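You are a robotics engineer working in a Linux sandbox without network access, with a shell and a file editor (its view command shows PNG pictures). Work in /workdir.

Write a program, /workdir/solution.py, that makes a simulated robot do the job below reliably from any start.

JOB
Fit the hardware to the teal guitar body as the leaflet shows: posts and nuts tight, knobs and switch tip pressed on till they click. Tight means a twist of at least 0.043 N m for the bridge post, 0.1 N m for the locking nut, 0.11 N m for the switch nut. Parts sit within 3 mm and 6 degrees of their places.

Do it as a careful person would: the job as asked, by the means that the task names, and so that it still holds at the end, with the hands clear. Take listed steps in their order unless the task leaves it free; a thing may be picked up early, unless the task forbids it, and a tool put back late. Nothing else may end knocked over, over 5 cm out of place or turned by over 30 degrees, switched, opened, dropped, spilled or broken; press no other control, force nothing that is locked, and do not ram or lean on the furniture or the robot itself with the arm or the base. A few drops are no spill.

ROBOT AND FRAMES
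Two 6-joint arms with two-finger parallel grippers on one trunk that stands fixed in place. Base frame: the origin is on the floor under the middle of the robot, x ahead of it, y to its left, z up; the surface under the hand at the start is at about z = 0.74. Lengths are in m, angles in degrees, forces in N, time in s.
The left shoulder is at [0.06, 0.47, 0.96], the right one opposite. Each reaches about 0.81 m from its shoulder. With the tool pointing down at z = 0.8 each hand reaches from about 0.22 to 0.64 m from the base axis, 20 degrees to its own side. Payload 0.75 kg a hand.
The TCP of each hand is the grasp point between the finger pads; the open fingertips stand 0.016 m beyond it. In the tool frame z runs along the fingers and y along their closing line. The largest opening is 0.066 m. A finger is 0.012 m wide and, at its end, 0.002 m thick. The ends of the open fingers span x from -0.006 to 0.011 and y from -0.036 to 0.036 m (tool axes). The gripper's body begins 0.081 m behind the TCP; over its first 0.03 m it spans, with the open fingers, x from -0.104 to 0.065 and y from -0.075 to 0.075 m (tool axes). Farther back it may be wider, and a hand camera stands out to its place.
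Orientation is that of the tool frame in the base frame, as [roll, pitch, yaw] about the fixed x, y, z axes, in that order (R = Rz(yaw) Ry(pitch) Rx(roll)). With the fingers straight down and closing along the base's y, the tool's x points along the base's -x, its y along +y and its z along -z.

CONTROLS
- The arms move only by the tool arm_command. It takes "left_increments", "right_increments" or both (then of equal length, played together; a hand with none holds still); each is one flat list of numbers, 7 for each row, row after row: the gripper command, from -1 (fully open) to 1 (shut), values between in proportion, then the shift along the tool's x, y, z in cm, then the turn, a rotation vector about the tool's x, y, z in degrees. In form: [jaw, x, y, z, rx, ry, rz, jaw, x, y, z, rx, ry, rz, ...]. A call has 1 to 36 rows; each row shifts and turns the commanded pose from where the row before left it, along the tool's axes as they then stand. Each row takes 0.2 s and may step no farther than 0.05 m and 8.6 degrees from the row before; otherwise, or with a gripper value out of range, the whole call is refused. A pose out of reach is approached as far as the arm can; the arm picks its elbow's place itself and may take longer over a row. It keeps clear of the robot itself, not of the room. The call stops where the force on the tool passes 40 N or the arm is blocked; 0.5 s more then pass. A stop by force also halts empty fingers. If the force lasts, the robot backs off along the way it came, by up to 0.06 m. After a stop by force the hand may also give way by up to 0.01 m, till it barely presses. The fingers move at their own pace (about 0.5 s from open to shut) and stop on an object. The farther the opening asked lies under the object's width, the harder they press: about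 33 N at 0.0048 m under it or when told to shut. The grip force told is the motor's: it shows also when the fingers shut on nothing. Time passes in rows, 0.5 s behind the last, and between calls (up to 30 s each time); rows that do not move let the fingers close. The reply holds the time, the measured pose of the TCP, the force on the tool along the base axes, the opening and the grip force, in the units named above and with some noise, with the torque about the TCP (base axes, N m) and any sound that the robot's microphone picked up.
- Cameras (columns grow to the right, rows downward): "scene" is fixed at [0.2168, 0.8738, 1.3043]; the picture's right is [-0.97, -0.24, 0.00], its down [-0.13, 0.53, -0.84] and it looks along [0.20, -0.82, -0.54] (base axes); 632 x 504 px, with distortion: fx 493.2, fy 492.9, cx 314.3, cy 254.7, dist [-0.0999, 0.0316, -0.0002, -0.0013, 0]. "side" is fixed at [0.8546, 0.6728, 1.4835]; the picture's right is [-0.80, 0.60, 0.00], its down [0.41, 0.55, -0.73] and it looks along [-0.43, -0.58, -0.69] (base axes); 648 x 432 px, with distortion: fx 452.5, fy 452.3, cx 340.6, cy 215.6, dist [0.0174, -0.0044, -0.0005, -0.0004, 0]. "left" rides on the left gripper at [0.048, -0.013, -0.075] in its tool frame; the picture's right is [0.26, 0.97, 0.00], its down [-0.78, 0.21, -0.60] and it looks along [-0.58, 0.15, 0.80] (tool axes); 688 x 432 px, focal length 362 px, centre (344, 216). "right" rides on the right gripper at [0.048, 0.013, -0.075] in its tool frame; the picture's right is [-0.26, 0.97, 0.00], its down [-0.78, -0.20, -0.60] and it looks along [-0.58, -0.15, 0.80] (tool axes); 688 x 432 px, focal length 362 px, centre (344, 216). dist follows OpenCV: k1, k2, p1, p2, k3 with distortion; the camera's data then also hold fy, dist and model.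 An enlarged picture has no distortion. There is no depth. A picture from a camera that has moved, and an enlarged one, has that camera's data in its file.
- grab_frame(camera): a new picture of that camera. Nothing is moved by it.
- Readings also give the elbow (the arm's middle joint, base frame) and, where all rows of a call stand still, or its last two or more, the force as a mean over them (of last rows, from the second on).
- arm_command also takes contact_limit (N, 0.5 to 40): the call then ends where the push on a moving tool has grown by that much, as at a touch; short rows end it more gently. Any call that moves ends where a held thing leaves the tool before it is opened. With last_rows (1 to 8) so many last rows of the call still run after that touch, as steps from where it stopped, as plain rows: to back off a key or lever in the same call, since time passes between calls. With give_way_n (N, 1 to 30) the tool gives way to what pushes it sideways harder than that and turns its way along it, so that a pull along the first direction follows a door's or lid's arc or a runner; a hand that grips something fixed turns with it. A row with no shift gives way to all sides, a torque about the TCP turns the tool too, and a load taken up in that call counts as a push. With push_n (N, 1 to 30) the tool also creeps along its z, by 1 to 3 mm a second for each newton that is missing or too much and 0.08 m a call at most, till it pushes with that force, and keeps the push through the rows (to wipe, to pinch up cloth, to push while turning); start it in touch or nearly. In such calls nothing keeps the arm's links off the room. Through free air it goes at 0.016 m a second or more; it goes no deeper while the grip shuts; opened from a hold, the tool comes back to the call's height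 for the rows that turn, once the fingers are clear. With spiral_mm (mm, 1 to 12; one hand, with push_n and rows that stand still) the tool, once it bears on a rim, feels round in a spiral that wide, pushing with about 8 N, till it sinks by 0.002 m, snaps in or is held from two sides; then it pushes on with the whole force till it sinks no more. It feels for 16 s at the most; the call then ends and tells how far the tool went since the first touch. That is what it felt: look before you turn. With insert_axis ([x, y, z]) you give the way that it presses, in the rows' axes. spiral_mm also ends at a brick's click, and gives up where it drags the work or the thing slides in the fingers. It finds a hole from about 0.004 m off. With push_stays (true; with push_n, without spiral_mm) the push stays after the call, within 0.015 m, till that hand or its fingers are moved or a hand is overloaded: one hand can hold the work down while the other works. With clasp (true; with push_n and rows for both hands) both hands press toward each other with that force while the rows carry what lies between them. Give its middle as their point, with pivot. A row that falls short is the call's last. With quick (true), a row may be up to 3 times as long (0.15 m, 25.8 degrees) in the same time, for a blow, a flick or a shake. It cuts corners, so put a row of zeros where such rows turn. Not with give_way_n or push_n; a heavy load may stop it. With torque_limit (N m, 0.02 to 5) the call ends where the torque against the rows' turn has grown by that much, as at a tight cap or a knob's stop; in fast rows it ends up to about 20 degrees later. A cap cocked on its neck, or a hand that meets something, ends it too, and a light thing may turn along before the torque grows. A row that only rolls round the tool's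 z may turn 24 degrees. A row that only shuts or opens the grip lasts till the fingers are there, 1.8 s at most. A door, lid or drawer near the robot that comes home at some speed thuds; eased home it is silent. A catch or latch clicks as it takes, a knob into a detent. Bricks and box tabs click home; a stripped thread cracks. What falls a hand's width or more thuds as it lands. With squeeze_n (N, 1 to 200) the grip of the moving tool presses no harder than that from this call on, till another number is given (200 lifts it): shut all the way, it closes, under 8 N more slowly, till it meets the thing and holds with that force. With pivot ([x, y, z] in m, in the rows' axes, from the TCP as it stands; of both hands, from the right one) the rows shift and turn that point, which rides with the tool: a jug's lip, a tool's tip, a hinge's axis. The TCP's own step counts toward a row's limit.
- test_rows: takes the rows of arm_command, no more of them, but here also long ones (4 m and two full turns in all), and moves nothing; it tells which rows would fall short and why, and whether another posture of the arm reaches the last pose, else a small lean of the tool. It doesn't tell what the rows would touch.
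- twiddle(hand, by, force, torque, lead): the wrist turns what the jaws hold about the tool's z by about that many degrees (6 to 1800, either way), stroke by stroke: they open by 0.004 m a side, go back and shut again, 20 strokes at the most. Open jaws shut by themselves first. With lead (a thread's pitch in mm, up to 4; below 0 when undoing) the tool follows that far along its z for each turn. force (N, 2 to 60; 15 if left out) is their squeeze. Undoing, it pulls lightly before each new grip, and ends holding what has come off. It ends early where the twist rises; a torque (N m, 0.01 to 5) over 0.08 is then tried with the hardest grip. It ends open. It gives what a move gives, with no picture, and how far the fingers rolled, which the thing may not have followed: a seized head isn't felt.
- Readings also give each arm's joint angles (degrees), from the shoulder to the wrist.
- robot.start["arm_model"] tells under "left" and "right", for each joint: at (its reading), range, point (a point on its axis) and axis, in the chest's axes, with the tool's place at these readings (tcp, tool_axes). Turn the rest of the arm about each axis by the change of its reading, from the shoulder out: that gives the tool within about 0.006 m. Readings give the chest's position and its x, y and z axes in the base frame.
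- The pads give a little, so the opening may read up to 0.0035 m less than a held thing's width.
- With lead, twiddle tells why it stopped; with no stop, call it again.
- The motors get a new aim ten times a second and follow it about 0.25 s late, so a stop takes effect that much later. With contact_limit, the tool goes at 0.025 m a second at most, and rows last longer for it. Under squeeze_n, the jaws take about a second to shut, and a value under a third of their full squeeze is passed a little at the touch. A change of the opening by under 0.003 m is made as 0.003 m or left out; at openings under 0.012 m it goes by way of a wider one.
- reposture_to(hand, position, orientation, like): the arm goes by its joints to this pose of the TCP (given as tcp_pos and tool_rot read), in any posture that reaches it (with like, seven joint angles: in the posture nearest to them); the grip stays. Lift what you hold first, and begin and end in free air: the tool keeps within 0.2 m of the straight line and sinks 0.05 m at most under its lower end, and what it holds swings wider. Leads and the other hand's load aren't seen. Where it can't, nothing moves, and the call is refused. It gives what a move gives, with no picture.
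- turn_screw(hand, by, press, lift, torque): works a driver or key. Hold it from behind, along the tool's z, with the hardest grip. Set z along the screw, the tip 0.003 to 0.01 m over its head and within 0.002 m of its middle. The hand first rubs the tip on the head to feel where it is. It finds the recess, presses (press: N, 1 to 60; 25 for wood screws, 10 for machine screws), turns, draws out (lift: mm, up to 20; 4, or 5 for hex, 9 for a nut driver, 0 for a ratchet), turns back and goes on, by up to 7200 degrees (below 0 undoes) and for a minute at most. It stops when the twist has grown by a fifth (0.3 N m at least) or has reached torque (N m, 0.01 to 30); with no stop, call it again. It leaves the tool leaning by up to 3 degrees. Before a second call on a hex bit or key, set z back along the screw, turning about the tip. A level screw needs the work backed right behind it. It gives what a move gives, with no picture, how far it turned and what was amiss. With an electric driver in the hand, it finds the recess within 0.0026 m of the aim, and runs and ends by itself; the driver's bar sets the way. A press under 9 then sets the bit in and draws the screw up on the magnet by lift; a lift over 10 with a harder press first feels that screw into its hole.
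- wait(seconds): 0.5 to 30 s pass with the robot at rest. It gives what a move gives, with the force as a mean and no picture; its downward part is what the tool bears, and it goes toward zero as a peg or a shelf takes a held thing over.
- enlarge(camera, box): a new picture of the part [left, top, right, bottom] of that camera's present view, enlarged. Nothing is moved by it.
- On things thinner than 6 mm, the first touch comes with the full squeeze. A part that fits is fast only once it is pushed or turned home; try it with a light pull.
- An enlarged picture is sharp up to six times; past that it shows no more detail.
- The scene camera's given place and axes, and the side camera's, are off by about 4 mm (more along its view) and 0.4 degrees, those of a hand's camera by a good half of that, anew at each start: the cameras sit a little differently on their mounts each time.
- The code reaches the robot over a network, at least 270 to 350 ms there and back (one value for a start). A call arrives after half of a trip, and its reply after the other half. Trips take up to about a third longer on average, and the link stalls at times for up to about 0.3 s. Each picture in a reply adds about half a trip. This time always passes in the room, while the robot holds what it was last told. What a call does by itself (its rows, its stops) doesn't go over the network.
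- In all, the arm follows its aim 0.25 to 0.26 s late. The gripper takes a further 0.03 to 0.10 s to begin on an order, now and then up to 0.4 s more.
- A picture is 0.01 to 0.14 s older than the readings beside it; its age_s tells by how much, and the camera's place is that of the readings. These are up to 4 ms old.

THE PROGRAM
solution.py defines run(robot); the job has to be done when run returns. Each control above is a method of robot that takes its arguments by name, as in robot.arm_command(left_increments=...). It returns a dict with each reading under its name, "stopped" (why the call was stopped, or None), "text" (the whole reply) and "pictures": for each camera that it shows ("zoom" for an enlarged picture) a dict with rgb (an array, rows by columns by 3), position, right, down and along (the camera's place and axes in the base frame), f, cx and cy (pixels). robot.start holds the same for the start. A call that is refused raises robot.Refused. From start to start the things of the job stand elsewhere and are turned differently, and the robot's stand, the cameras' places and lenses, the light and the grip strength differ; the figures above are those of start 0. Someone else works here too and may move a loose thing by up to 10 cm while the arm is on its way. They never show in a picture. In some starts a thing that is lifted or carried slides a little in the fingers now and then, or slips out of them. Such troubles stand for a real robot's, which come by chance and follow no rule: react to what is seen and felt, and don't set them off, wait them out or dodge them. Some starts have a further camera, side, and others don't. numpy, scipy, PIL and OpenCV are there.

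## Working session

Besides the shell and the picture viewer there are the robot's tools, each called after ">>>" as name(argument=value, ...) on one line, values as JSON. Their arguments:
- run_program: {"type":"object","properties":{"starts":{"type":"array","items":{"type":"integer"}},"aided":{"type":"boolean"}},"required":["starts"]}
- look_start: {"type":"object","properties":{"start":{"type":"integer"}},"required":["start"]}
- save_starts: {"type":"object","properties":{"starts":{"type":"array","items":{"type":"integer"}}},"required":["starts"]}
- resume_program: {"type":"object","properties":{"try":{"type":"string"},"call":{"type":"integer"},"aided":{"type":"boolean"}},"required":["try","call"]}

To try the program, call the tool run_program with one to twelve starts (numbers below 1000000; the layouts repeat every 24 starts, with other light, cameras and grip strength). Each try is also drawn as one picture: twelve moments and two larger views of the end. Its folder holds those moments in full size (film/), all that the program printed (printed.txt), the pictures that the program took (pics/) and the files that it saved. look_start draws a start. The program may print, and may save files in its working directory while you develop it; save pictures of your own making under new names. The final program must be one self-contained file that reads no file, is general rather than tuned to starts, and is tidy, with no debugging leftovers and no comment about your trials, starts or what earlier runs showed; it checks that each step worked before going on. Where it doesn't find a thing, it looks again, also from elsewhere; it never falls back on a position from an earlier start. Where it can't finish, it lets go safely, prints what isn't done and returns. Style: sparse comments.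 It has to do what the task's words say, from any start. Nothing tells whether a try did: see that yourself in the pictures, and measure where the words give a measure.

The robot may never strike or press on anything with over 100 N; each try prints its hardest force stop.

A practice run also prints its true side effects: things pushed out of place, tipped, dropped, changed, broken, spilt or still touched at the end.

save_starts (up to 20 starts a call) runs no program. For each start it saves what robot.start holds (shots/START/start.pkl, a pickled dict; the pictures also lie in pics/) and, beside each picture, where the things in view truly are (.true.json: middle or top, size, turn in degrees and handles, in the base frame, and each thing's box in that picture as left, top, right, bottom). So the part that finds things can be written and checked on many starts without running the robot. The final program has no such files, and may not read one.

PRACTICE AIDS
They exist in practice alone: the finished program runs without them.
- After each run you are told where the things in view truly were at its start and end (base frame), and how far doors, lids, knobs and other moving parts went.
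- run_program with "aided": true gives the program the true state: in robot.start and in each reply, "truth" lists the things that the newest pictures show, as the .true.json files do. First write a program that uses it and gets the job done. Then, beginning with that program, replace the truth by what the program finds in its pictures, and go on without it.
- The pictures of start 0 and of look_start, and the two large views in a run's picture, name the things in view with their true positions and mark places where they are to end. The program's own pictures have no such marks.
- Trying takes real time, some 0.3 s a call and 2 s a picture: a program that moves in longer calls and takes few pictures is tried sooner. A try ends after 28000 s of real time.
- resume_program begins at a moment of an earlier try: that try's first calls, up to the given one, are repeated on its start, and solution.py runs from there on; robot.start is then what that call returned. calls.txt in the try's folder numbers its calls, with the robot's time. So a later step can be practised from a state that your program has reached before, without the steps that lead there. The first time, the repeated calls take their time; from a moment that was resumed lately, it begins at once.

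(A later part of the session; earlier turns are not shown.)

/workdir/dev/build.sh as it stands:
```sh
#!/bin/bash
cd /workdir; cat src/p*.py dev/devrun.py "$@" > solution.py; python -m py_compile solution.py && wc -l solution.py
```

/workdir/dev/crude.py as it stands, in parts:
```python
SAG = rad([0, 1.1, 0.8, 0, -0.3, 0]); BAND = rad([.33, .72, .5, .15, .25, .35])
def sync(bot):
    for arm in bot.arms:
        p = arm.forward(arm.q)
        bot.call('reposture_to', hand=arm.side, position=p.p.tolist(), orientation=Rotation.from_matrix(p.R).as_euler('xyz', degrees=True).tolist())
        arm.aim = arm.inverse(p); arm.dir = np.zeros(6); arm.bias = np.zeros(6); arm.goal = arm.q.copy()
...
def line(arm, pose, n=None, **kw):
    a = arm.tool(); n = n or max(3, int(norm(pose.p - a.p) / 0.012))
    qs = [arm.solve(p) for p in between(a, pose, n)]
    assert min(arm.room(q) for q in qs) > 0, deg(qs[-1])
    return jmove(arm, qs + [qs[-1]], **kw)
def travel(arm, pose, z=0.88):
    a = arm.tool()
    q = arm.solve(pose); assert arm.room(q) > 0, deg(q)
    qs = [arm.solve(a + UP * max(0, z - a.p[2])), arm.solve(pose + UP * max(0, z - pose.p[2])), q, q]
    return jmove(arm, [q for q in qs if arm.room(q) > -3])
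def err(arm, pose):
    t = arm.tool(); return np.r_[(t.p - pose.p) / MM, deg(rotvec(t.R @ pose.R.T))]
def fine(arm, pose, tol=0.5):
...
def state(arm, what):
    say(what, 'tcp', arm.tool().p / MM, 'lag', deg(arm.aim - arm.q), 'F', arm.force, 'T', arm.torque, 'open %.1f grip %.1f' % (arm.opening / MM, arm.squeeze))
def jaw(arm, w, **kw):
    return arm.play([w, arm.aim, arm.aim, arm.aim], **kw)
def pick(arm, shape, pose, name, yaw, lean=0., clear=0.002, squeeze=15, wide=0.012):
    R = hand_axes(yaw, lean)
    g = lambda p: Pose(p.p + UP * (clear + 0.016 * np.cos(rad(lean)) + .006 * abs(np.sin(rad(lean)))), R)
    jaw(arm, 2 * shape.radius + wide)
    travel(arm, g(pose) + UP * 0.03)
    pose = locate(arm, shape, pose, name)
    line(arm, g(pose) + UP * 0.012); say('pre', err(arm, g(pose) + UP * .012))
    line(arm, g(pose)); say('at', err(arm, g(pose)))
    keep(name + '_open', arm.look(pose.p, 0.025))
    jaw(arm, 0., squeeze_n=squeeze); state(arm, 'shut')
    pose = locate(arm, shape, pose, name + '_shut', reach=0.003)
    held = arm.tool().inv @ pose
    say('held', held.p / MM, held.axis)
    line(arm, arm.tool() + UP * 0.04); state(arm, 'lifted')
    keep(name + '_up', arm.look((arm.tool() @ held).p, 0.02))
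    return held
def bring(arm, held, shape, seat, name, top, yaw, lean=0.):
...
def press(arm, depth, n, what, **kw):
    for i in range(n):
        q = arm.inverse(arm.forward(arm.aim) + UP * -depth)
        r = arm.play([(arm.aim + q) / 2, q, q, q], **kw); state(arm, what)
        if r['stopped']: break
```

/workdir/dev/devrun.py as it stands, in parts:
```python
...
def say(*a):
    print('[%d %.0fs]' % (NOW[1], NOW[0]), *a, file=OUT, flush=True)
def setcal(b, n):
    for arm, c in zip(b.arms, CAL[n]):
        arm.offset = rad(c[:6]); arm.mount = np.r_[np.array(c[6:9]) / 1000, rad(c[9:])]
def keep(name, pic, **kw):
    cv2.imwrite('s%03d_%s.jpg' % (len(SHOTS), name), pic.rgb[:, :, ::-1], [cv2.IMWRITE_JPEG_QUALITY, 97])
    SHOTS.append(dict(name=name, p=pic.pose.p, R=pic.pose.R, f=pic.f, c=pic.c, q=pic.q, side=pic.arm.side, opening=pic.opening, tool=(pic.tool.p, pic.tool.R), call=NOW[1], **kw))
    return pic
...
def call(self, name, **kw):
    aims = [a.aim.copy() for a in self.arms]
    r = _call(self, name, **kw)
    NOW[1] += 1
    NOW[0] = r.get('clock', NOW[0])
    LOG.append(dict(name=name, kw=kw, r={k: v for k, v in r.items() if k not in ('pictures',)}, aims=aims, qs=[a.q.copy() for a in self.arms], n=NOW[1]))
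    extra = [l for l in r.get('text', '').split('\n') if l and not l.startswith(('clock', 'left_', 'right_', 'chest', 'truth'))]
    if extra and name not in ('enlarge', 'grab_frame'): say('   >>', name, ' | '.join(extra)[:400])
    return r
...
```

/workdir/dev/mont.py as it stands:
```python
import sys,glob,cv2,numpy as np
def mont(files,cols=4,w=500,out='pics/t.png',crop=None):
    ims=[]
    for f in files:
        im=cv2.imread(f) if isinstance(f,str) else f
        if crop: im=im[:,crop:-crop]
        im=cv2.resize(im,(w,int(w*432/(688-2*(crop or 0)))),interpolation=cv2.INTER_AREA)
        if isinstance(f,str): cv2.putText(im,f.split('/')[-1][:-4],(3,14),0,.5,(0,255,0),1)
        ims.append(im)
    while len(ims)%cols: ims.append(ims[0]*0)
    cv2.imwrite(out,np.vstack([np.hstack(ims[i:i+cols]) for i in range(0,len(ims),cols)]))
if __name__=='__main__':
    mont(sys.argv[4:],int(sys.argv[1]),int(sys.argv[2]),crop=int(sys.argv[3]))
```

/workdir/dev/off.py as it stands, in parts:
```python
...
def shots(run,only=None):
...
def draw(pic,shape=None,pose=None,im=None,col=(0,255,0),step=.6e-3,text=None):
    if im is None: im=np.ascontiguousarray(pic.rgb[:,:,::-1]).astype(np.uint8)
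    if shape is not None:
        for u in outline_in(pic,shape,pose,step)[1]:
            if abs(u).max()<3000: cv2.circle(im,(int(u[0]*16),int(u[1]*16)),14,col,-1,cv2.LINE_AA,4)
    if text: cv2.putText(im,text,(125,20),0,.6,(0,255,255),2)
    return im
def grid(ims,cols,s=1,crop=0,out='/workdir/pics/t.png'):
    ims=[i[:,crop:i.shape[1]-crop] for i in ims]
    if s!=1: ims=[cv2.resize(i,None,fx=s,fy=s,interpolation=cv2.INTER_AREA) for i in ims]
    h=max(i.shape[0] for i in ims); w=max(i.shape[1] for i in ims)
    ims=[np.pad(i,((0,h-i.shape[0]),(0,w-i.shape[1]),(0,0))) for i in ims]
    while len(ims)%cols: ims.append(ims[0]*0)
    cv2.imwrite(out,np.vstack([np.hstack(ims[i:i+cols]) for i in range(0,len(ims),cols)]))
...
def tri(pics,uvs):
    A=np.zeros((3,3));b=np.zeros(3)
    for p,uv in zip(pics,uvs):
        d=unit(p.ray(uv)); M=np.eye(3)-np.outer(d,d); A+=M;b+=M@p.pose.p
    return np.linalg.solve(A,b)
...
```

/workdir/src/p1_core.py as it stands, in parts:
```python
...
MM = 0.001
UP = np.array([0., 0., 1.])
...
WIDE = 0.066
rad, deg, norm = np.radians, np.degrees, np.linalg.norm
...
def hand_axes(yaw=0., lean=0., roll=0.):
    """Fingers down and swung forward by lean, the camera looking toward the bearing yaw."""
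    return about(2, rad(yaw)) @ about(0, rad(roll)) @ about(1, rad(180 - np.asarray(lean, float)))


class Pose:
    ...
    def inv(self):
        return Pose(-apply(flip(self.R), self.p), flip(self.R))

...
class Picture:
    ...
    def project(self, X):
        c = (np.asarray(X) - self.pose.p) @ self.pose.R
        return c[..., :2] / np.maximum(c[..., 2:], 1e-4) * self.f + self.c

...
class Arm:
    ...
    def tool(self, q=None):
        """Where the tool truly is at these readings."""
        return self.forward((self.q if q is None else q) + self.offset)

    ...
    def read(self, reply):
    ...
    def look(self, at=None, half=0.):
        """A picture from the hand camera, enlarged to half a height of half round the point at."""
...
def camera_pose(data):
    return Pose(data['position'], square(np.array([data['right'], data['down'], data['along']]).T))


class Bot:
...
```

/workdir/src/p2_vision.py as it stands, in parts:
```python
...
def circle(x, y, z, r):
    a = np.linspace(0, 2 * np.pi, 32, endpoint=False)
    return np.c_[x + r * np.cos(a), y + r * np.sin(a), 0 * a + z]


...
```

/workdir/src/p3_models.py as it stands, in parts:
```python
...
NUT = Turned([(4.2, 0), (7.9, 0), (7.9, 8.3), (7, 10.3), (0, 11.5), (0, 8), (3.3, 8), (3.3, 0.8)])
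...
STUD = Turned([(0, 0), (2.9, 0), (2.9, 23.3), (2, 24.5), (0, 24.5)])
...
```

```bash
cd /workdir; cat runs/011_start18/out.txt | cut -c1-330; python dev/mont.py 5 380 60 runs/011_start18/s0*.jpg
```

```text
[3 5s]    >> arm_command left joints allow a turn about the tool's z of: [170.0, -170.0]
[4 7s]    >> arm_command left joints allow a turn about the tool's z of: [170.0, -170.0]
[8 10s]    >> arm_command left joints allow a turn about the tool's z of: [170.0, -170.0]
[12 13s]    >> arm_command left joints allow a turn about the tool's z of: [170.0, -170.0]
[15 16s]    >> arm_command left joints allow a turn about the tool's z of: [170.0, -170.0]
[18 19s]    >> arm_command left joints allow a turn about the tool's z of: [170.0, -170.0]
[19 22s]    >> arm_command left joints allow a turn about the tool's z of: [170.0, -170.0]
[20 22s] nut at [575.05 246.36 750.  ] slide 0.62 match 0.58 vis 1.00
[21 24s]    >> arm_command left joints allow a turn about the tool's z of: [170.0, -170.0]
[21 24s] pre [ 3.55 -1.17  1.42 -0.08 -0.05 -0.21]
[22 26s]    >> arm_command left joints allow a turn about the tool's z of: [170.0, -170.0]
[22 26s] at [-1.89  1.55 -0.21  0.15  0.46  0.31]
[24 28s]    >> arm_command left joints allow a turn about the tool's z of: [170.0, -170.0] | stopped in row 2 (left hand): the held thing left the tool; the commanded pose is now the measured one
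[24 28s] shut tcp [571.56 249.06 765.34] lag [0. 0. 0. 0. 0. 0.] F [-1.09  0.54  1.06] T [-0.01  0.03 -0.02] open 0.0 grip 16.5
[25 28s] nut_shut at [573.52 242.94 750.  ] slide 0.07 match 0.08 vis 1.00
[25 28s] held [-4.42 -4.56 15.21] [ 0.01  0.   -1.  ]
[26 31s]    >> arm_command left joints allow a turn about the tool's z of: [170.0, -170.0]
[26 31s] lifted tcp [576.08 247.56 817.14] lag [-0.23 -1.32 -0.3   0.01  0.06  0.33] F [ 0.4  0.3 -1.9] T [-0.05 -0.06 -0.05] open 0.0 grip 16.2
[28 34s]    >> arm_command left joints allow a turn about the tool's z of: [170.0, -170.0]
[29 34s] stud at [446.54  17.55 789.  ] slide 0.61 match 0.58 vis 1.00
[30 36s]    >> arm_command left joints allow a turn about the tool's z of: [170.0, -170.0]
[31 38s]    >> arm_command left joints allow a turn about the tool's z of: [170.0, -170.0]
[31 38s] over [ 3.86 -2.51  6.08 -0.62 -0.69  0.4 ]
[32 40s]    >> arm_command left joints allow a turn about the tool's z of: [170.0, -170.0]
[32 40s]   fine [ 3.86 -2.51 10.08] -> [-0.02  0.42  8.41] [0.36 1.27]
[34 42s]    >> arm_command left joints allow a turn about the tool's z of: [170.0, -170.0]
[34 42s] nut down tcp [446.96  24.77 833.6 ] lag [-0.2  -0.14  0.3   0.9  -0.23  0.  ] F [ 1.91 -2.54  0.03] T [ 0.05  0.   -0.04] open 0.0 grip 16.4
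[35 43s]    >> arm_command left joints allow a turn about the tool's z of: [170.0, -170.0]
[35 43s] nut down tcp [447.67  23.77 832.51] lag [-0.21 -0.08  0.54  0.9  -0.19 -0.01] F [ 1.46 -1.43  0.89] T [ 0.09  0.01 -0.05] open 0.0 grip 16.8
[36 45s]    >> arm_command left joints allow a turn about the tool's z of: [170.0, -170.0]
[36 45s] nut down tcp [447.91  23.43 831.88] lag [-0.22 -0.05  0.92  0.9  -0.51 -0.02] F [-1.21  1.19  0.84] T [-0.02 -0.04 -0.02] open 0.0 grip 16.1
[37 47s]    >> arm_command left joints allow a turn about the tool's z of: [170.0, -170.0]
[37 47s] nut down tcp [448.39  23.13 829.22] lag [-0.2   0.01  0.88  0.91 -0.35 -0.02] F [ 0.39 -0.18  1.33] T [ 0.01 -0.03 -0.02] open 0.0 grip 16.6
[38 48s]    >> arm_command left joints allow a turn about the tool's z of: [170.0, -170.0]
[38 48s] nut down tcp [448.05  23.46 826.29] lag [-0.2  -0.01  0.92  0.91 -0.53 -0.03] F [-1.89  2.43  0.71] T [-0.02 -0.06 -0.01] open 0.0 grip 16.1
[40 51s]    >> twiddle fingers rolled: 0.0 | strokes: 0 | stopped: the jaws are shut, and hold nothing
[40 51s] twiddle tcp [448.11  23.64 825.9 ] lag [0. 0. 0. 0. 0. 0.] F [-2.44  2.83  0.58] T [ 0.03  0.   -0.02] open 0.0 grip 16.7
[42 54s]    >> twiddle fingers rolled: 0.0 | strokes: 0 | stopped: the jaws are shut, and hold nothing
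[42 54s] twiddle tcp [448.1   23.73 825.76] lag [0. 0. 0. 0. 0. 0.] F [-2.17  2.61  0.44] T [ 0.   -0.03 -0.01] open 0.0 grip 16.1
[44 57s]    >> twiddle fingers rolled: 0.0 | strokes: 0 | stopped: the jaws are shut, and hold nothing
[44 57s] twiddle tcp [448.18  23.82 825.38] lag [0. 0. 0. 0. 0. 0.] F [-2.21  2.36  0.77] T [ 0.   -0.04 -0.02] open 0.0 grip 16.8
[46 60s]    >> arm_command left joints allow a turn about the tool's z of: [170.0, -170.0]
[48 62s]    >> arm_command left joints allow a turn about the tool's z of: [170.0, -170.0]
[49 65s]    >> arm_command left joints allow a turn about the tool's z of: [180.0, -170.0]
[50 65s] knob at [427.   285.59 750.  ] slide 0.76 match 0.77 vis 1.00
[51 67s]    >> arm_command left joints allow a turn about the tool's z of: [180.0, -170.0]
[51 67s] pre [-1.98 -2.18 -1.74 -0.46  0.27  0.32]
[52 69s]    >> arm_command left joints allow a turn about the tool's z of: [180.0, -170.0]
[52 69s] at [-1.93 -0.96 -2.64  0.11  0.19 -0.07]
[54 71s]    >> arm_command left joints allow a turn about the tool's z of: [180.0, -170.0]
[54 71s] shut tcp [424.8  284.54 765.06] lag [ 0.23  0.2  -0.04 -0.71  0.14  0.37] F [0.06 0.51 1.17] T [ 0.01  0.03 -0.07] open 22.8 grip 30.0
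[55 71s] knob_shut at [425.85 284.06 750.  ] slide 0.62 match 0.59 vis 1.00
[55 71s] held [-1.3  -0.01 14.93] [ 0. -0. -1.]
[56 74s]    >> arm_command left joints allow a turn about the tool's z of: [180.0, -170.0]
[56 74s] lifted tcp [424.63 284.15 807.38] lag [ 0.37 -0.81 -0.89 -0.84  0.23  0.73] F [ 0.8 -1.1 -2.4] T [-0.02  0.02  0.01] open 22.8 grip 29.9
[58 77s]    >> arm_command left joints allow a turn about the tool's z of: [180.0, -170.0]
[59 77s] pot at [413.69  99.64 789.  ] slide 0.40 match 0.48 vis 1.00
[60 79s]    >> arm_command left joints allow a turn about the tool's z of: [180.0, -170.0]
[61 81s]    >> arm_command left joints allow a turn about the tool's z of: [180.0, -170.0]
[61 81s] over [ 1.93  0.19  0.95 -0.03  0.02  0.23]
[62 82s]    >> arm_command left joints allow a turn about the tool's z of: [180.0, -170.0]
[62 82s]   fine [1.93 0.19 4.95] -> [-1.97  2.27  3.88] [0.48 0.35]
[63 83s]    >> arm_command left joints allow a turn about the tool's z of: [180.0, -170.0]
[63 83s]   fine [-1.97  2.27  3.88] -> [ 0.03 -0.66  2.25] [ 0.05 -0.86]
[64 85s]    >> arm_command left joints allow a turn about the tool's z of: [180.0, -170.0]
[64 85s]   fine [ 0.03 -0.66  2.25] -> [-0.15 -0.18  2.06] [-0.14  0.14]
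[66 87s]    >> arm_command left joints allow a turn about the tool's z of: [180.0, -170.0]
[66 87s] knob down tcp [412.36 100.5  818.51] lag [ 0.5   0.48 -0.28 -0.69  0.29  0.28] F [ 0.65 -0.79  1.1 ] T [0.04 0.04 0.02] open 22.8 grip 30.1
[67 88s]    >> arm_command left joints allow a turn about the tool's z of: [180.0, -170.0]
[67 88s] knob down tcp [412.23 100.6  816.17] lag [ 0.49  0.59 -0.34 -0.68  0.27  0.33] F [ 0.48 -0.4   1.49] T [0.01 0.03 0.04] open 22.8 grip 30.1
[68 90s]    >> arm_command left joints allow a turn about the tool's z of: [180.0, -170.0]
[68 90s] knob down tcp [412.77 100.66 813.87] lag [ 0.48  0.65 -0.3  -0.52  0.25  0.34] F [ 0.7  -0.2   1.84] T [ 0.02 -0.01  0.02] open 22.8 grip 29.8
[69 92s]    >> arm_command left joints allow a turn about the tool's z of: [180.0, -170.0]
[69 92s] knob down tcp [412.8  100.75 809.81] lag [ 0.48  0.49 -0.23 -0.47  0.23  0.33] F [-0.31  0.9   1.59] T [0.03 0.03 0.02] open 22.8 grip 30.2
[70 94s]    >> arm_command left joints allow a turn about the tool's z of: [180.0, -170.0]
[70 94s] knob down tcp [413.29 100.45 808.89] lag [ 0.49  0.68 -0.15 -0.46  0.11  0.34] F [0.39 0.7  5.5 ] T [0.06 0.06 0.  ] open 22.8 grip 29.6
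[71 95s]    >> arm_command left joints allow a turn about the tool's z of: [180.0, -170.0]
[71 95s] knob down tcp [413.42 100.4  808.78] lag [ 0.5   0.98 -0.09 -0.46 -0.18  0.34] F [ 0.45  1.65 10.08] T [0.09 0.06 0.01] open 22.8 grip 30.2
[72 97s]    >> arm_command left joints allow a turn about the tool's z of: [180.0, -170.0]
[72 97s] knob down tcp [413.47 100.35 808.67] lag [ 0.5   1.28 -0.06 -0.46 -0.46  0.34] F [-2.11  3.18 14.32] T [0.16 0.13 0.04] open 22.8 grip 29.7
[73 99s]    >> arm_command left joints allow a turn about the tool's z of: [180.0, -170.0]
[73 99s] knob down tcp [413.59 100.33 808.6 ] lag [ 0.5   1.57  0.02 -0.46 -0.79  0.35] F [-4.78  6.18 16.77] T [ 0.14  0.13 -0.03] open 22.8 grip 30.6
[74 100s]    >> arm_command left joints allow a turn about the tool's z of: [180.0, -170.0]
[74 100s] knob down tcp [413.45 100.22 808.18] lag [ 0.49  1.89 -0.03 -0.48 -0.98  0.4 ] F [-4.29  5.88 19.33] T [0.17 0.17 0.04] open 22.8 grip 30.0
[75 102s]    >> arm_command left joints allow a turn about the tool's z of: [180.0, -170.0] | heard: snap
[75 102s] knob down tcp [413.65 100.2  805.79] lag [ 0.5   1.98 -0.08 -0.47 -0.94  0.4 ] F [-5.88  7.86 19.62] T [0.17 0.15 0.05] open 22.8 grip 29.5
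[76 104s]    >> arm_command left joints allow a turn about the tool's z of: [180.0, -170.0]
[76 104s] knob down tcp [414.08  99.96 805.18] lag [ 0.52  2.26 -0.1  -0.47 -1.03  0.41] F [-4.94  6.72 22.18] T [0.18 0.26 0.  ] open 22.8 grip 30.0
[77 106s]    >> arm_command left joints allow a turn about the tool's z of: [180.0, -170.0]
[77 106s] knob down tcp [414.17  99.93 805.17] lag [ 0.52  2.59 -0.09 -0.48 -1.31  0.42] F [-6.8   8.44 27.26] T [ 0.28  0.44 -0.03] open 22.8 grip 29.7
[79 108s]    >> arm_command left joints allow a turn about the tool's z of: [180.0, -170.0]
[80 110s]    >> arm_command left joints allow a turn about the tool's z of: [170.0, -170.0]
```

View /workdir/pics/t.png

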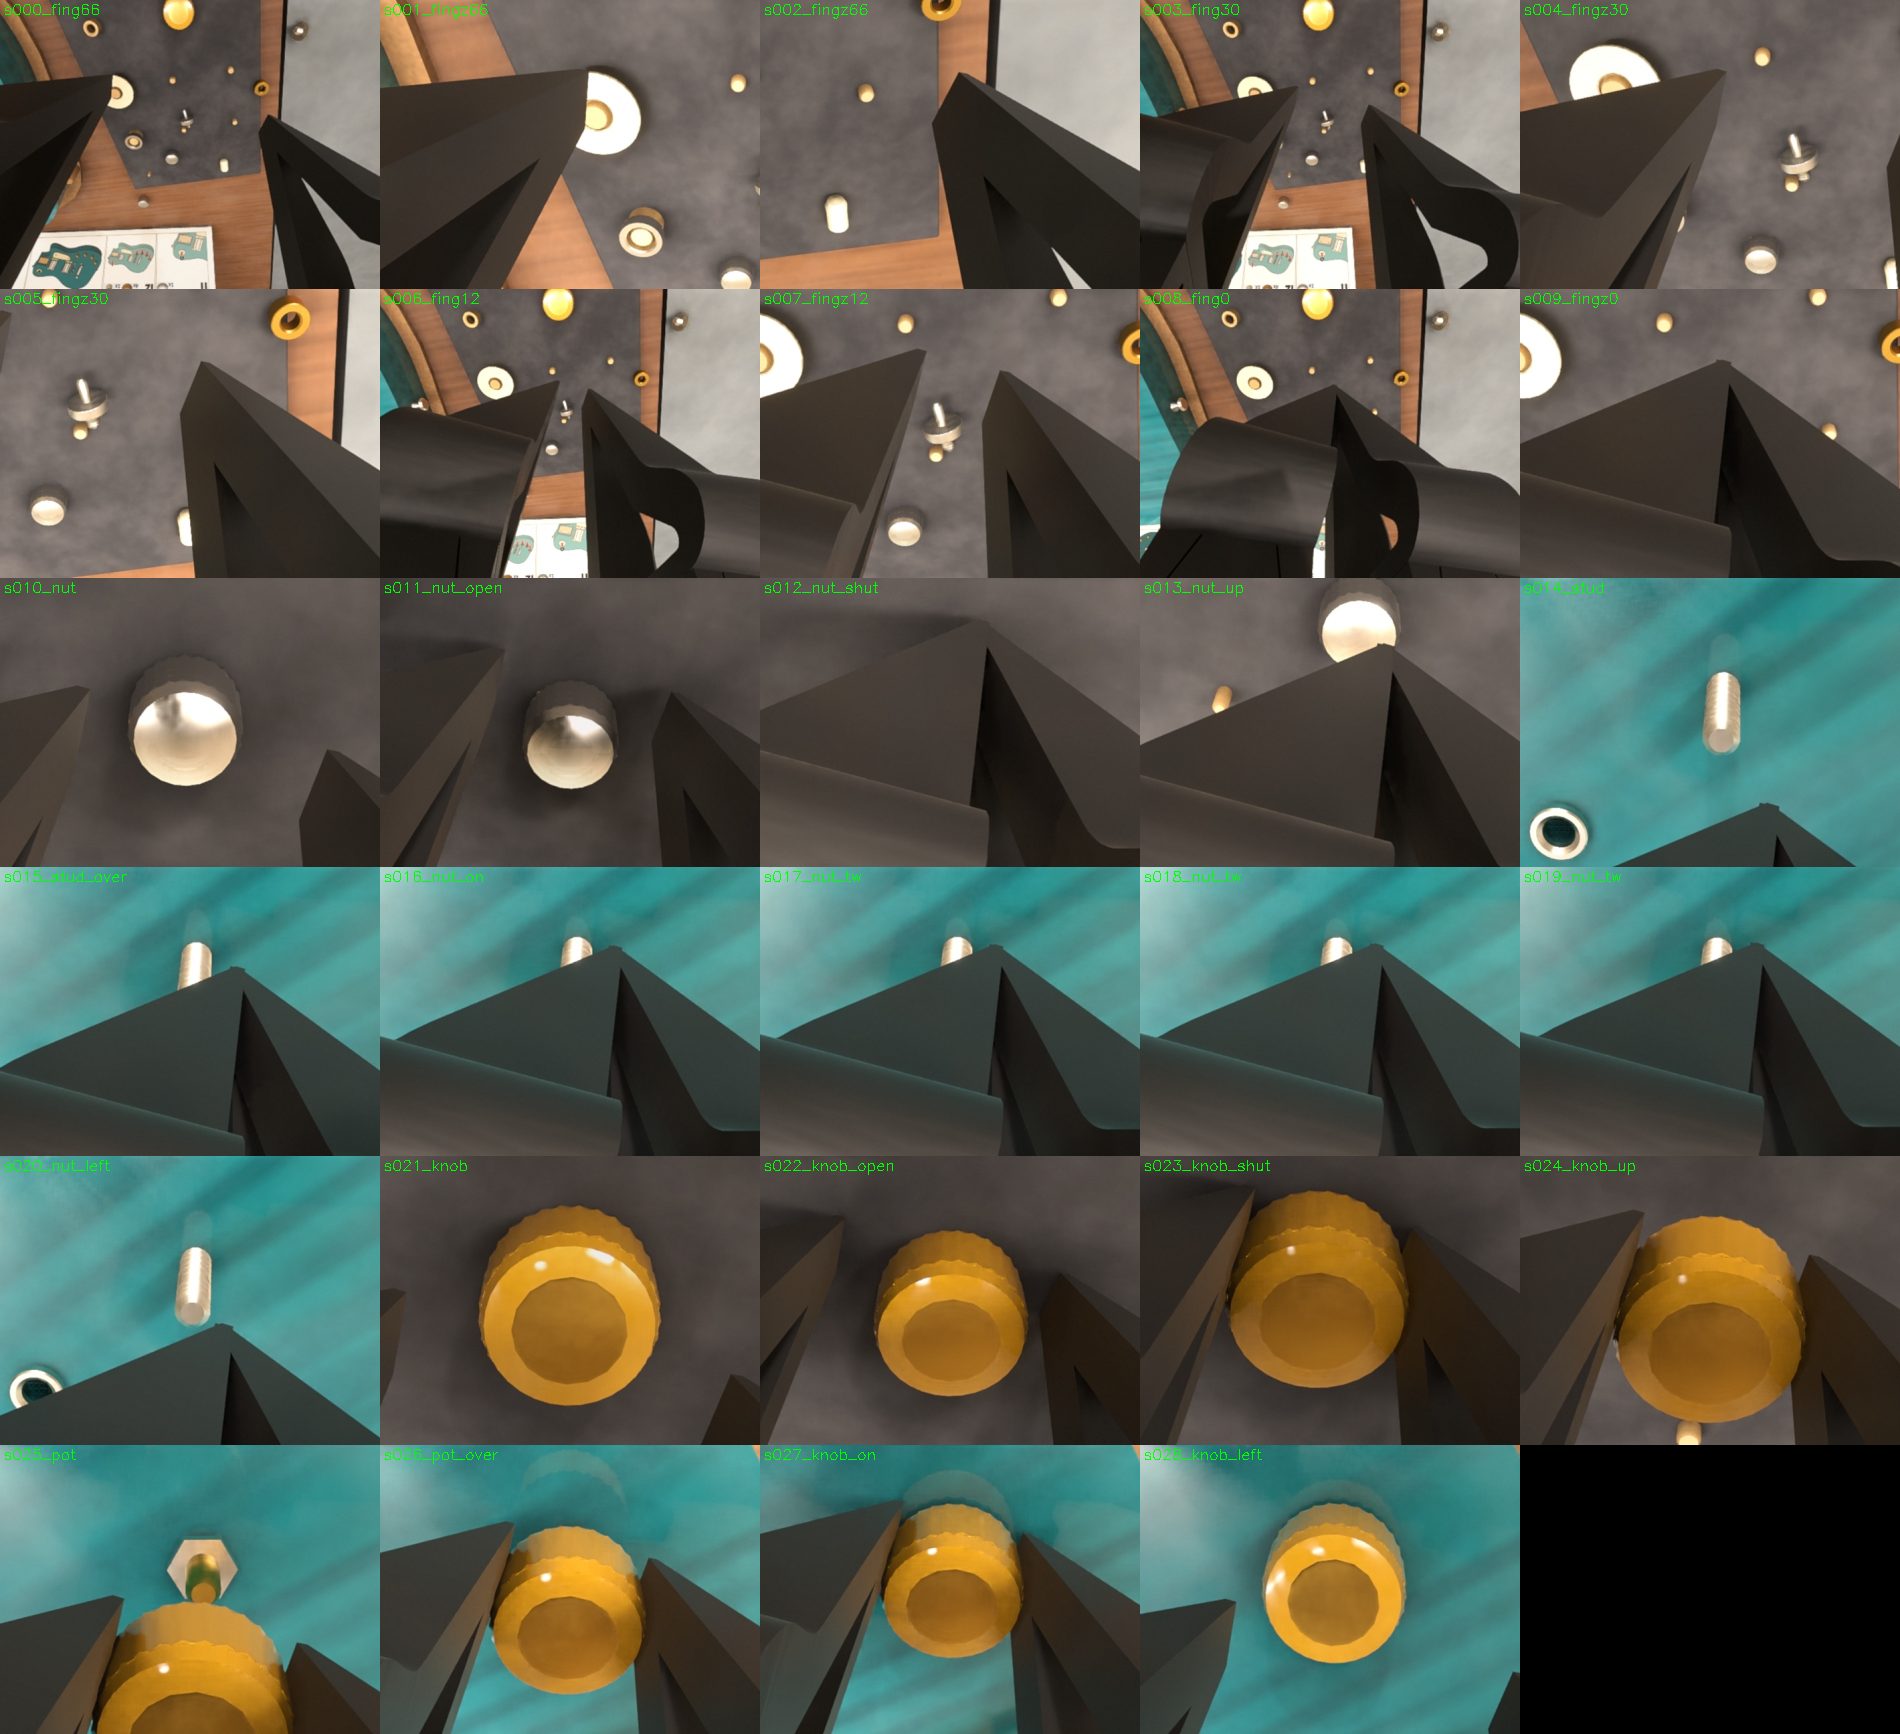

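```bash
cd /workdir; sed -i "s/if l and not l.startswith(('clock', 'left_', 'right_', 'chest', 'truth'))/if l and not l.startswith(('clock', 'left_', 'right_', 'chest', 'truth')) and 'joints allow' not in l/" dev/devrun.py
cat > /tmp/a.py <<'E'
exec(open('/workdir/dev/off.py').read())
S=shots('/workdir/runs/011_start18')
ims=[]
for i in (1,2,4,5,7,9):
    p=S[i]; im=np.clip((p.rgb[:,:,::-1]/255.)**0.6*255,0,255).astype(np.uint8).copy()
    for x in range(0,688,50): cv2.line(im,(x,0),(x,6),(0,255,0)); cv2.putText(im,str(x),(x,16),0,.35,(0,255,0))
    for y in range(0,432,50): cv2.line(im,(0,y),(6,y),(0,255,0)); cv2.putText(im,str(y),(8,y+4),0,.35,(0,255,0))
    for s in (-1,1):
        for x in (-6,0,6,11):
            for z in (0,8,16):
                u=p.project(p.tool@(np.array([x,0,z])*MM+[0,s*p.opening/2,0]))
                cv2.circle(im,(int(u[0]),int(u[1])),2,(0,0,255) if z==16 else (255,255,0),-1)
    ims.append(im); print(p.opening)
grid(ims,2)
E
python /tmp/a.py
```

```text
0.066
0.066
0.03
0.03
0.012
0.0
```

View /workdir/pics/t.png

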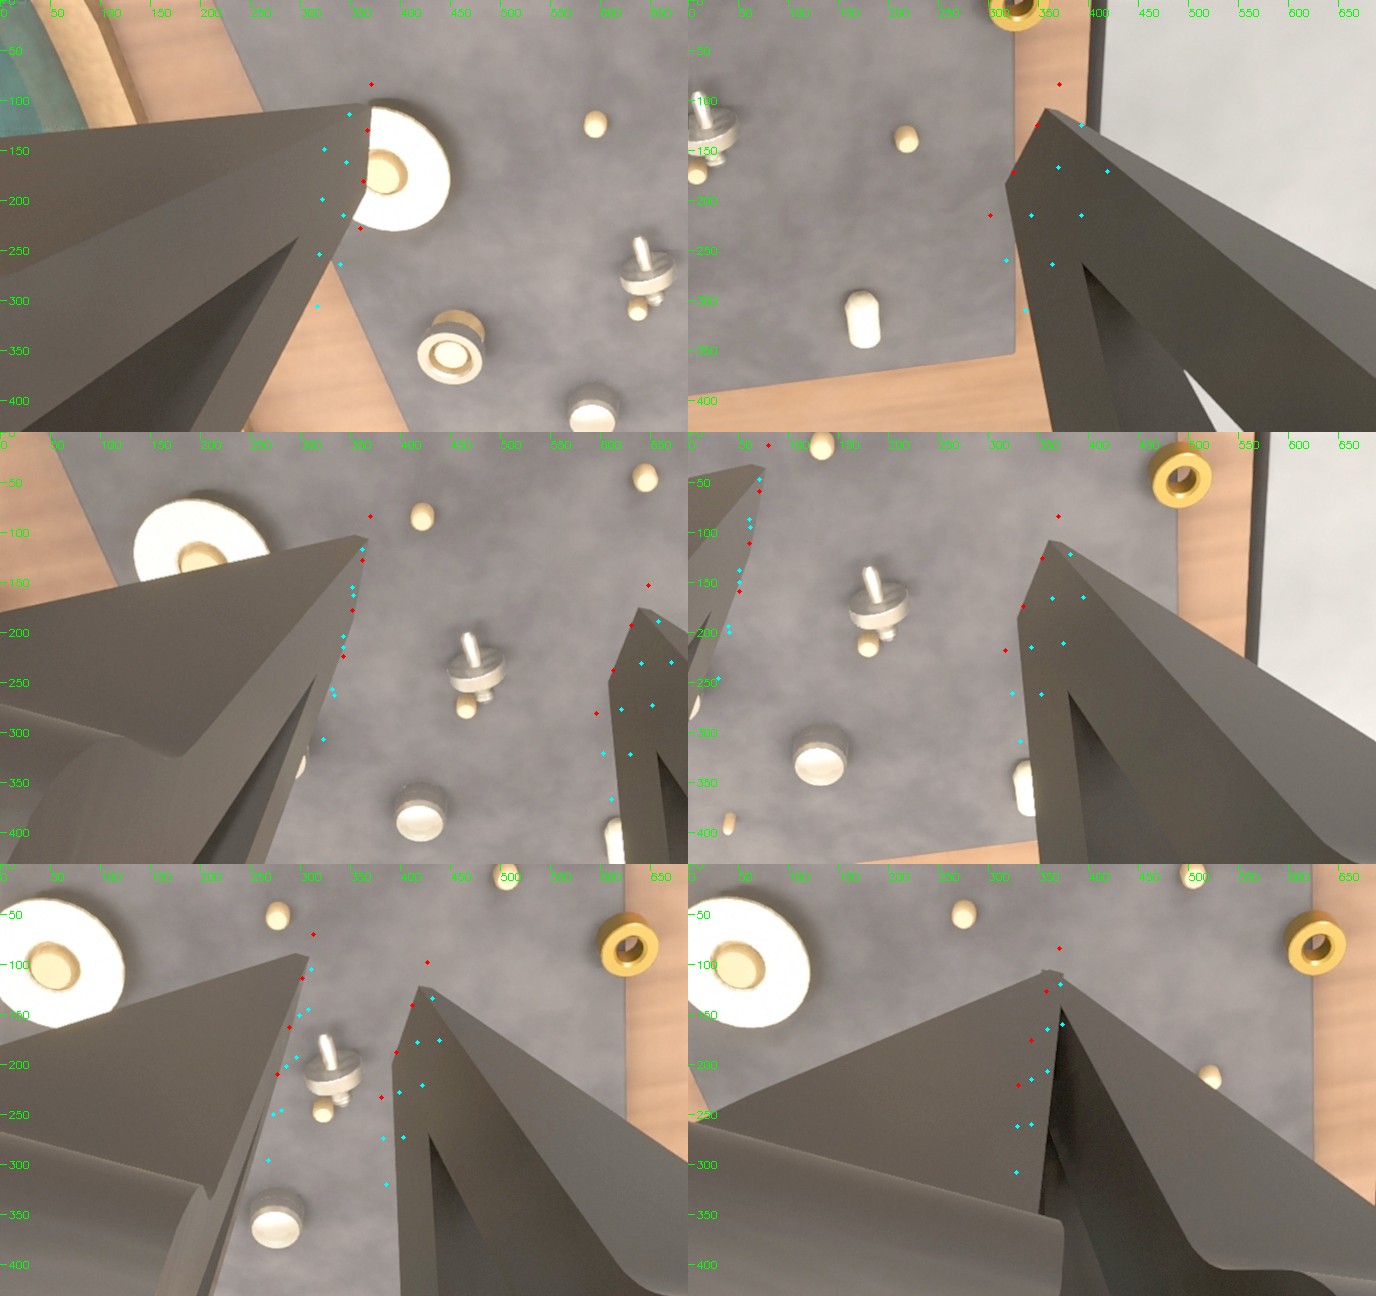

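```bash
cd /workdir; cat > /tmp/a.py <<'E'
exec(open('/workdir/dev/off.py').read())
S=shots('/workdir/runs/011_start18')
def ft(s,obs):
    P=[];U=[]
    for i,uv in obs:
        p=S[i]; P.append(Picture(p.rgb,p.f,p.c,(p.tool.inv@p.pose)+np.array([0,-s*p.opening/2,0]))); U.append(uv)
    X=tri(P,U); print(s,X/MM,[p.project(X)-u for p,u in zip(P,U)])
ft(-1,[(1,(372,106)),(4,(368,107)),(7,(309,93))])
ft(-1,[(1,(367,189)),(4,(352,193))])
ft(-1,[(1,(298,237)),(4,(317,243))])
ft(1,[(2,(357,108)),(5,(361,108)),(7,(418,122))])
ft(1,[(2,(317,184)),(5,(329,187)),(7,(392,200))])
ft(1,[(2,(394,263)),(5,(380,259)),(7,(428,269))])
E
python /tmp/a.py
cat > dev/x2.py <<'E'
def view(bot, cam, X, half, name):
    d = bot.robot.start['pictures'][cam]; P = camera_pose(d); c = P.inv @ X
    u, v, h = d['cx'] + d['f'] * c[0] / c[2], d['cy'] + d['f'] * c[1] / c[2], half * d['f'] / c[2]
    H, W = d['rgb'].shape[:2]; w = h * W / H
    u = np.clip(u, w, W - w); v = np.clip(v, h, H - h)
    z = bot.call('enlarge', camera=cam, box=[float(x) for x in (u - w, v - h, u + w, v + h)])['pictures']['zoom']
    p = Picture(z['rgb'], z['f'], (z['cx'] - .5, z['cy'] - .5), camera_pose(z)); p.arm = bot.left; p.q = bot.left.q; p.opening = bot.left.opening; p.tool = bot.left.tool()
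    return keep(name, p)
E
cat > dev/x1.py <<'E'
def main(robot):
    bot = Bot(robot); setcal(bot, 18); sync(bot); L = bot.left
    TOP = 0.789
    jaw(L, 0.02)
    for yaw in (-75, 15):
        travel(L, Pose((.36, .33, 1.0), hand_axes(yaw)))
        view(bot, 'scene', L.tool() @ np.array([0, 0, -.03]), .06, 'hand'); view(bot, 'scene', L.tool() @ np.array([0, 0, -.09]), .14, 'hand')
    held = pick(L, NUT, Pose((.575, .247, .75)), 'nut', -25, squeeze=15)
    seat, g = bring(L, held, STUD, Pose((.447, .015, TOP)), 'stud', 0.0245, -50)
    press(L, 0.003, 6, 'nut down')
    keep('nut_on', L.look(seat.p + UP * .025, 0.025))
    for i in range(3):
        r = bot.call('twiddle', hand='left', by=720, force=15, torque=0.12, lead=1.); state(L, 'twiddle'); L.jaw = 1 - 2 * L.opening / WIDE
        keep('nut_tw', L.look(seat.p + UP * .025, 0.025)); view(bot, 'scene', seat.p + UP * .02, .04, 'nut_tw')
    line(L, L.tool() + UP * 0.04, learn=False)
    keep('nut_left', L.look(seat.p + UP * .02, 0.025)); view(bot, 'scene', seat.p + UP * .02, .04, 'nut_tw')
E
python - <<'E'
s=open('/workdir/dev/crude.py').read()
s=s.replace("g = lambda p: Pose(p.p + UP * (clear + 0.016 * np.cos(rad(lean)) + .006 * abs(np.sin(rad(lean)))), R)","g = lambda p: Pose(p.p + UP * (clear + .005 * abs(np.sin(rad(lean)))) - R @ np.array([.0033, 0, .016]), R)")
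s=s.replace("say('pre', err(arm, g(pose) + UP * .012))","say('pre', err(arm, g(pose) + UP * .012)); line(arm, g(pose) + UP * .005)")
s=s.replace("line(arm, g(pose)); say('at', err(arm, g(pose)))","line(arm, g(pose)); say('at', err(arm, g(pose))); fine(arm, g(pose), 1.)")
s=s.replace("BAND = rad([.33, .72, .5, .15, .25, .35])","BAND = rad([.33, .72, .5, .7, .25, .35])")
open('/workdir/dev/crude.py','w').write(s)
E
dev/build.sh dev/crude.py dev/x2.py dev/x1.py
```

```text
-1 [ 8.39  0.13 16.5 ] [array([-0.25,  1.35]), array([ 0.13, -0.49]), array([ 0.18, -0.85])]
-1 [-1.51  0.25 16.33] [array([-0.83,  3.51]), array([ 0.89, -3.5 ])]
-1 [ 2.29 -1.63 -1.46] [array([-0.18,  0.87]), array([ 0.19, -0.87])]
1 [ 8.09 -0.03 16.29] [array([ 0.38, -0.56]), array([-0.64,  0.27]), array([0.29, 0.29])]
1 [-1.91  0.03 16.51] [array([ 0.11, -0.3 ]), array([ 0.04, -0.52]), array([-0.14,  0.82])]
1 [ 1.87  1.76 -1.36] [array([ 0.34, -0.72]), array([-0.45,  0.06]), array([0.12, 0.66])]
653 solution.py
```

>>> run_program(starts=[18])

```text
start 18: the program ran to its end; ended at 37 s after 25 calls; force stops 0; side effects: gh nut is still touched; picture: runs/012_start18/film.png
truly, at the start (base frame, m): covered pickup middle [0.429, -0.407, 0.753], turned -52.0 degrees; pickup ring middle [0.62, -0.554, 0.744], turned 64.0 degrees; brass spacer middle [0.348, 0.25, 0.754], turned 2.0 degrees; covered pickup middle [0.433, -0.512, 0.753], turned -34.0 degrees; pickup ring middle [0.545, -0.371, 0.744], turned -163.0 degrees; brass spacer middle [0.507, 0.354, 0.754], turned -22.0 degrees; bridge middle [0.336, -0.485, 0.746], turned -96.0 degrees; tailpiece middle [0.33, -0.564, 0.747], turned -176.0 degrees; switch washer middle [0.485, 0.214, 0.759], turned -90.0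 degrees; finger guard middle [0.71, -0.403, 0.755], turned -84.0 degrees; bridge post middle [0.527, 0.276, 0.758], turned 3.0 degrees; locking nut middle [0.577, 0.249, 0.756], turned 66.0 degrees; bridge post middle [0.464, 0.391, 0.747], turned -140.0 degrees; locking nut middle [0.66, 0.187, 0.746], turned -62.0 degrees; control knob middle [0.341, 0.215, 0.757], turned -157.0 degrees; control knob middle [0.428, 0.288, 0.757], turned -57.0 degrees
truly, at the end (base frame, m): covered pickup middle [0.429, -0.407, 0.753], turned -52.0 degrees; pickup ring middle [0.62, -0.554, 0.744], turned 64.0 degrees; brass spacer middle [0.348, 0.25, 0.754], turned 2.0 degrees; covered pickup middle [0.433, -0.512, 0.753], turned -34.0 degrees; pickup ring middle [0.545, -0.371, 0.744], turned -163.0 degrees; brass spacer middle [0.507, 0.354, 0.754], turned -22.0 degrees; bridge middle [0.336, -0.485, 0.746], turned -96.0 degrees; tailpiece middle [0.33, -0.564, 0.747], turned -176.0 degrees; switch washer middle [0.485, 0.214, 0.759], turned -90.0 degrees; finger guard middle [0.71, -0.403, 0.755], turned -84.0 degrees; bridge post middle [0.527, 0.276, 0.758], turned -2.0 degrees; locking nut middle [0.579, 0.255, 0.795], turned 67.0 degrees; bridge post middle [0.464, 0.391, 0.747], turned -140.0 degrees; locking nut middle [0.66, 0.187, 0.746], turned -62.0 degrees; control knob middle [0.341, 0.215, 0.757], turned -157.0 degrees; control knob middle [0.428, 0.288, 0.757], turned -57.0 degrees
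```

```bash
cd /workdir; cat runs/012_start18/out.txt | cut -c1-330; python - <<'E'
exec(open('/workdir/dev/off.py').read())
S=shots('/workdir/runs/012_start18')
grid([draw(p,text=p.name) for p in S[4:]],5,.55,70)
E
```

```text
[12 19s] nut at [574.9  246.33 750.  ] slide 0.61 match 0.58 vis 1.00
[13 21s] pre [-3.32 -1.37 -1.39 -0.42  0.65 -0.01]
[15 24s] at [-0.08 -1.4   0.31 -0.76  0.2   0.71]
[16 26s]   fine [-0.08 -1.4   0.31] -> [1.46 3.64 0.13] [-0.41  0.14]
[17 27s]   fine [1.46 3.64 0.13] -> [-2.18 -3.27  0.12] [ 1.2  -0.03]
[18 28s]   fine [-2.18 -3.27  0.12] -> [ 2.54  3.97 -0.19] [-1.18 -0.22]
[19 30s]   fine [ 2.54  3.97 -0.19] -> [-1.1  -2.85 -0.09] [1.43 0.22]
[20 31s]   fine [-1.1  -2.85 -0.09] -> [ 0.08  3.82 -0.48] [-0.94  0.02]
[22 34s] shut tcp [578.13 248.85 766.23] lag [-0.14 -1.11 -0.45 -0.09  0.21  0.13] F [-0.54  0.01  0.5 ] T [0.05 0.02 0.02] open 15.3 grip 14.5
[23 34s] nut_shut at [577.37 248.71 750.  ] slide 0.43 match 0.46 vis 1.00
[23 34s] held [ 0.34 -0.25 16.6 ] [ 0.  0. -1.]
[24 36s] lifted tcp [577.89 252.27 805.02] lag [-0.29 -2.73 -0.02 -0.26 -0.36  0.18] F [ 2.1 -1.5 -2.2] T [-0.01 -0.02 -0.05] open 15.3 grip 14.8
[25 36s] Traceback (most recent call last):
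  File "solution.py", line 540, in run
    main(robot)
    ~~~~^^^^^^^
  File "solution.py", line 646, in main
    seat, g = bring(L, held, STUD, Pose((.447, .015, TOP)), 'stud', 0.0245, -50)
              ~~~~~^^^^^^^^^^^^^^^^^^^^^^^^^^^^^^^^^^^^^^^^^^^^^^^^^^^^^^^^^^^^^
  File "solution.py", line 619, in bring
    travel(arm, g(seat, top + 0.035))
    ~~~~~~^^^^^^^^^^^^^^^^^^^^^^^^^^^
  File "solution.py", line 575, in travel
    q = arm.solve(pose); assert arm.room(q) > 0, deg(q)
                                ^^^^^^^^^^^^^^^
AssertionError: [49.35 68.48 11.42 -0.05 99.94  2.34]
```

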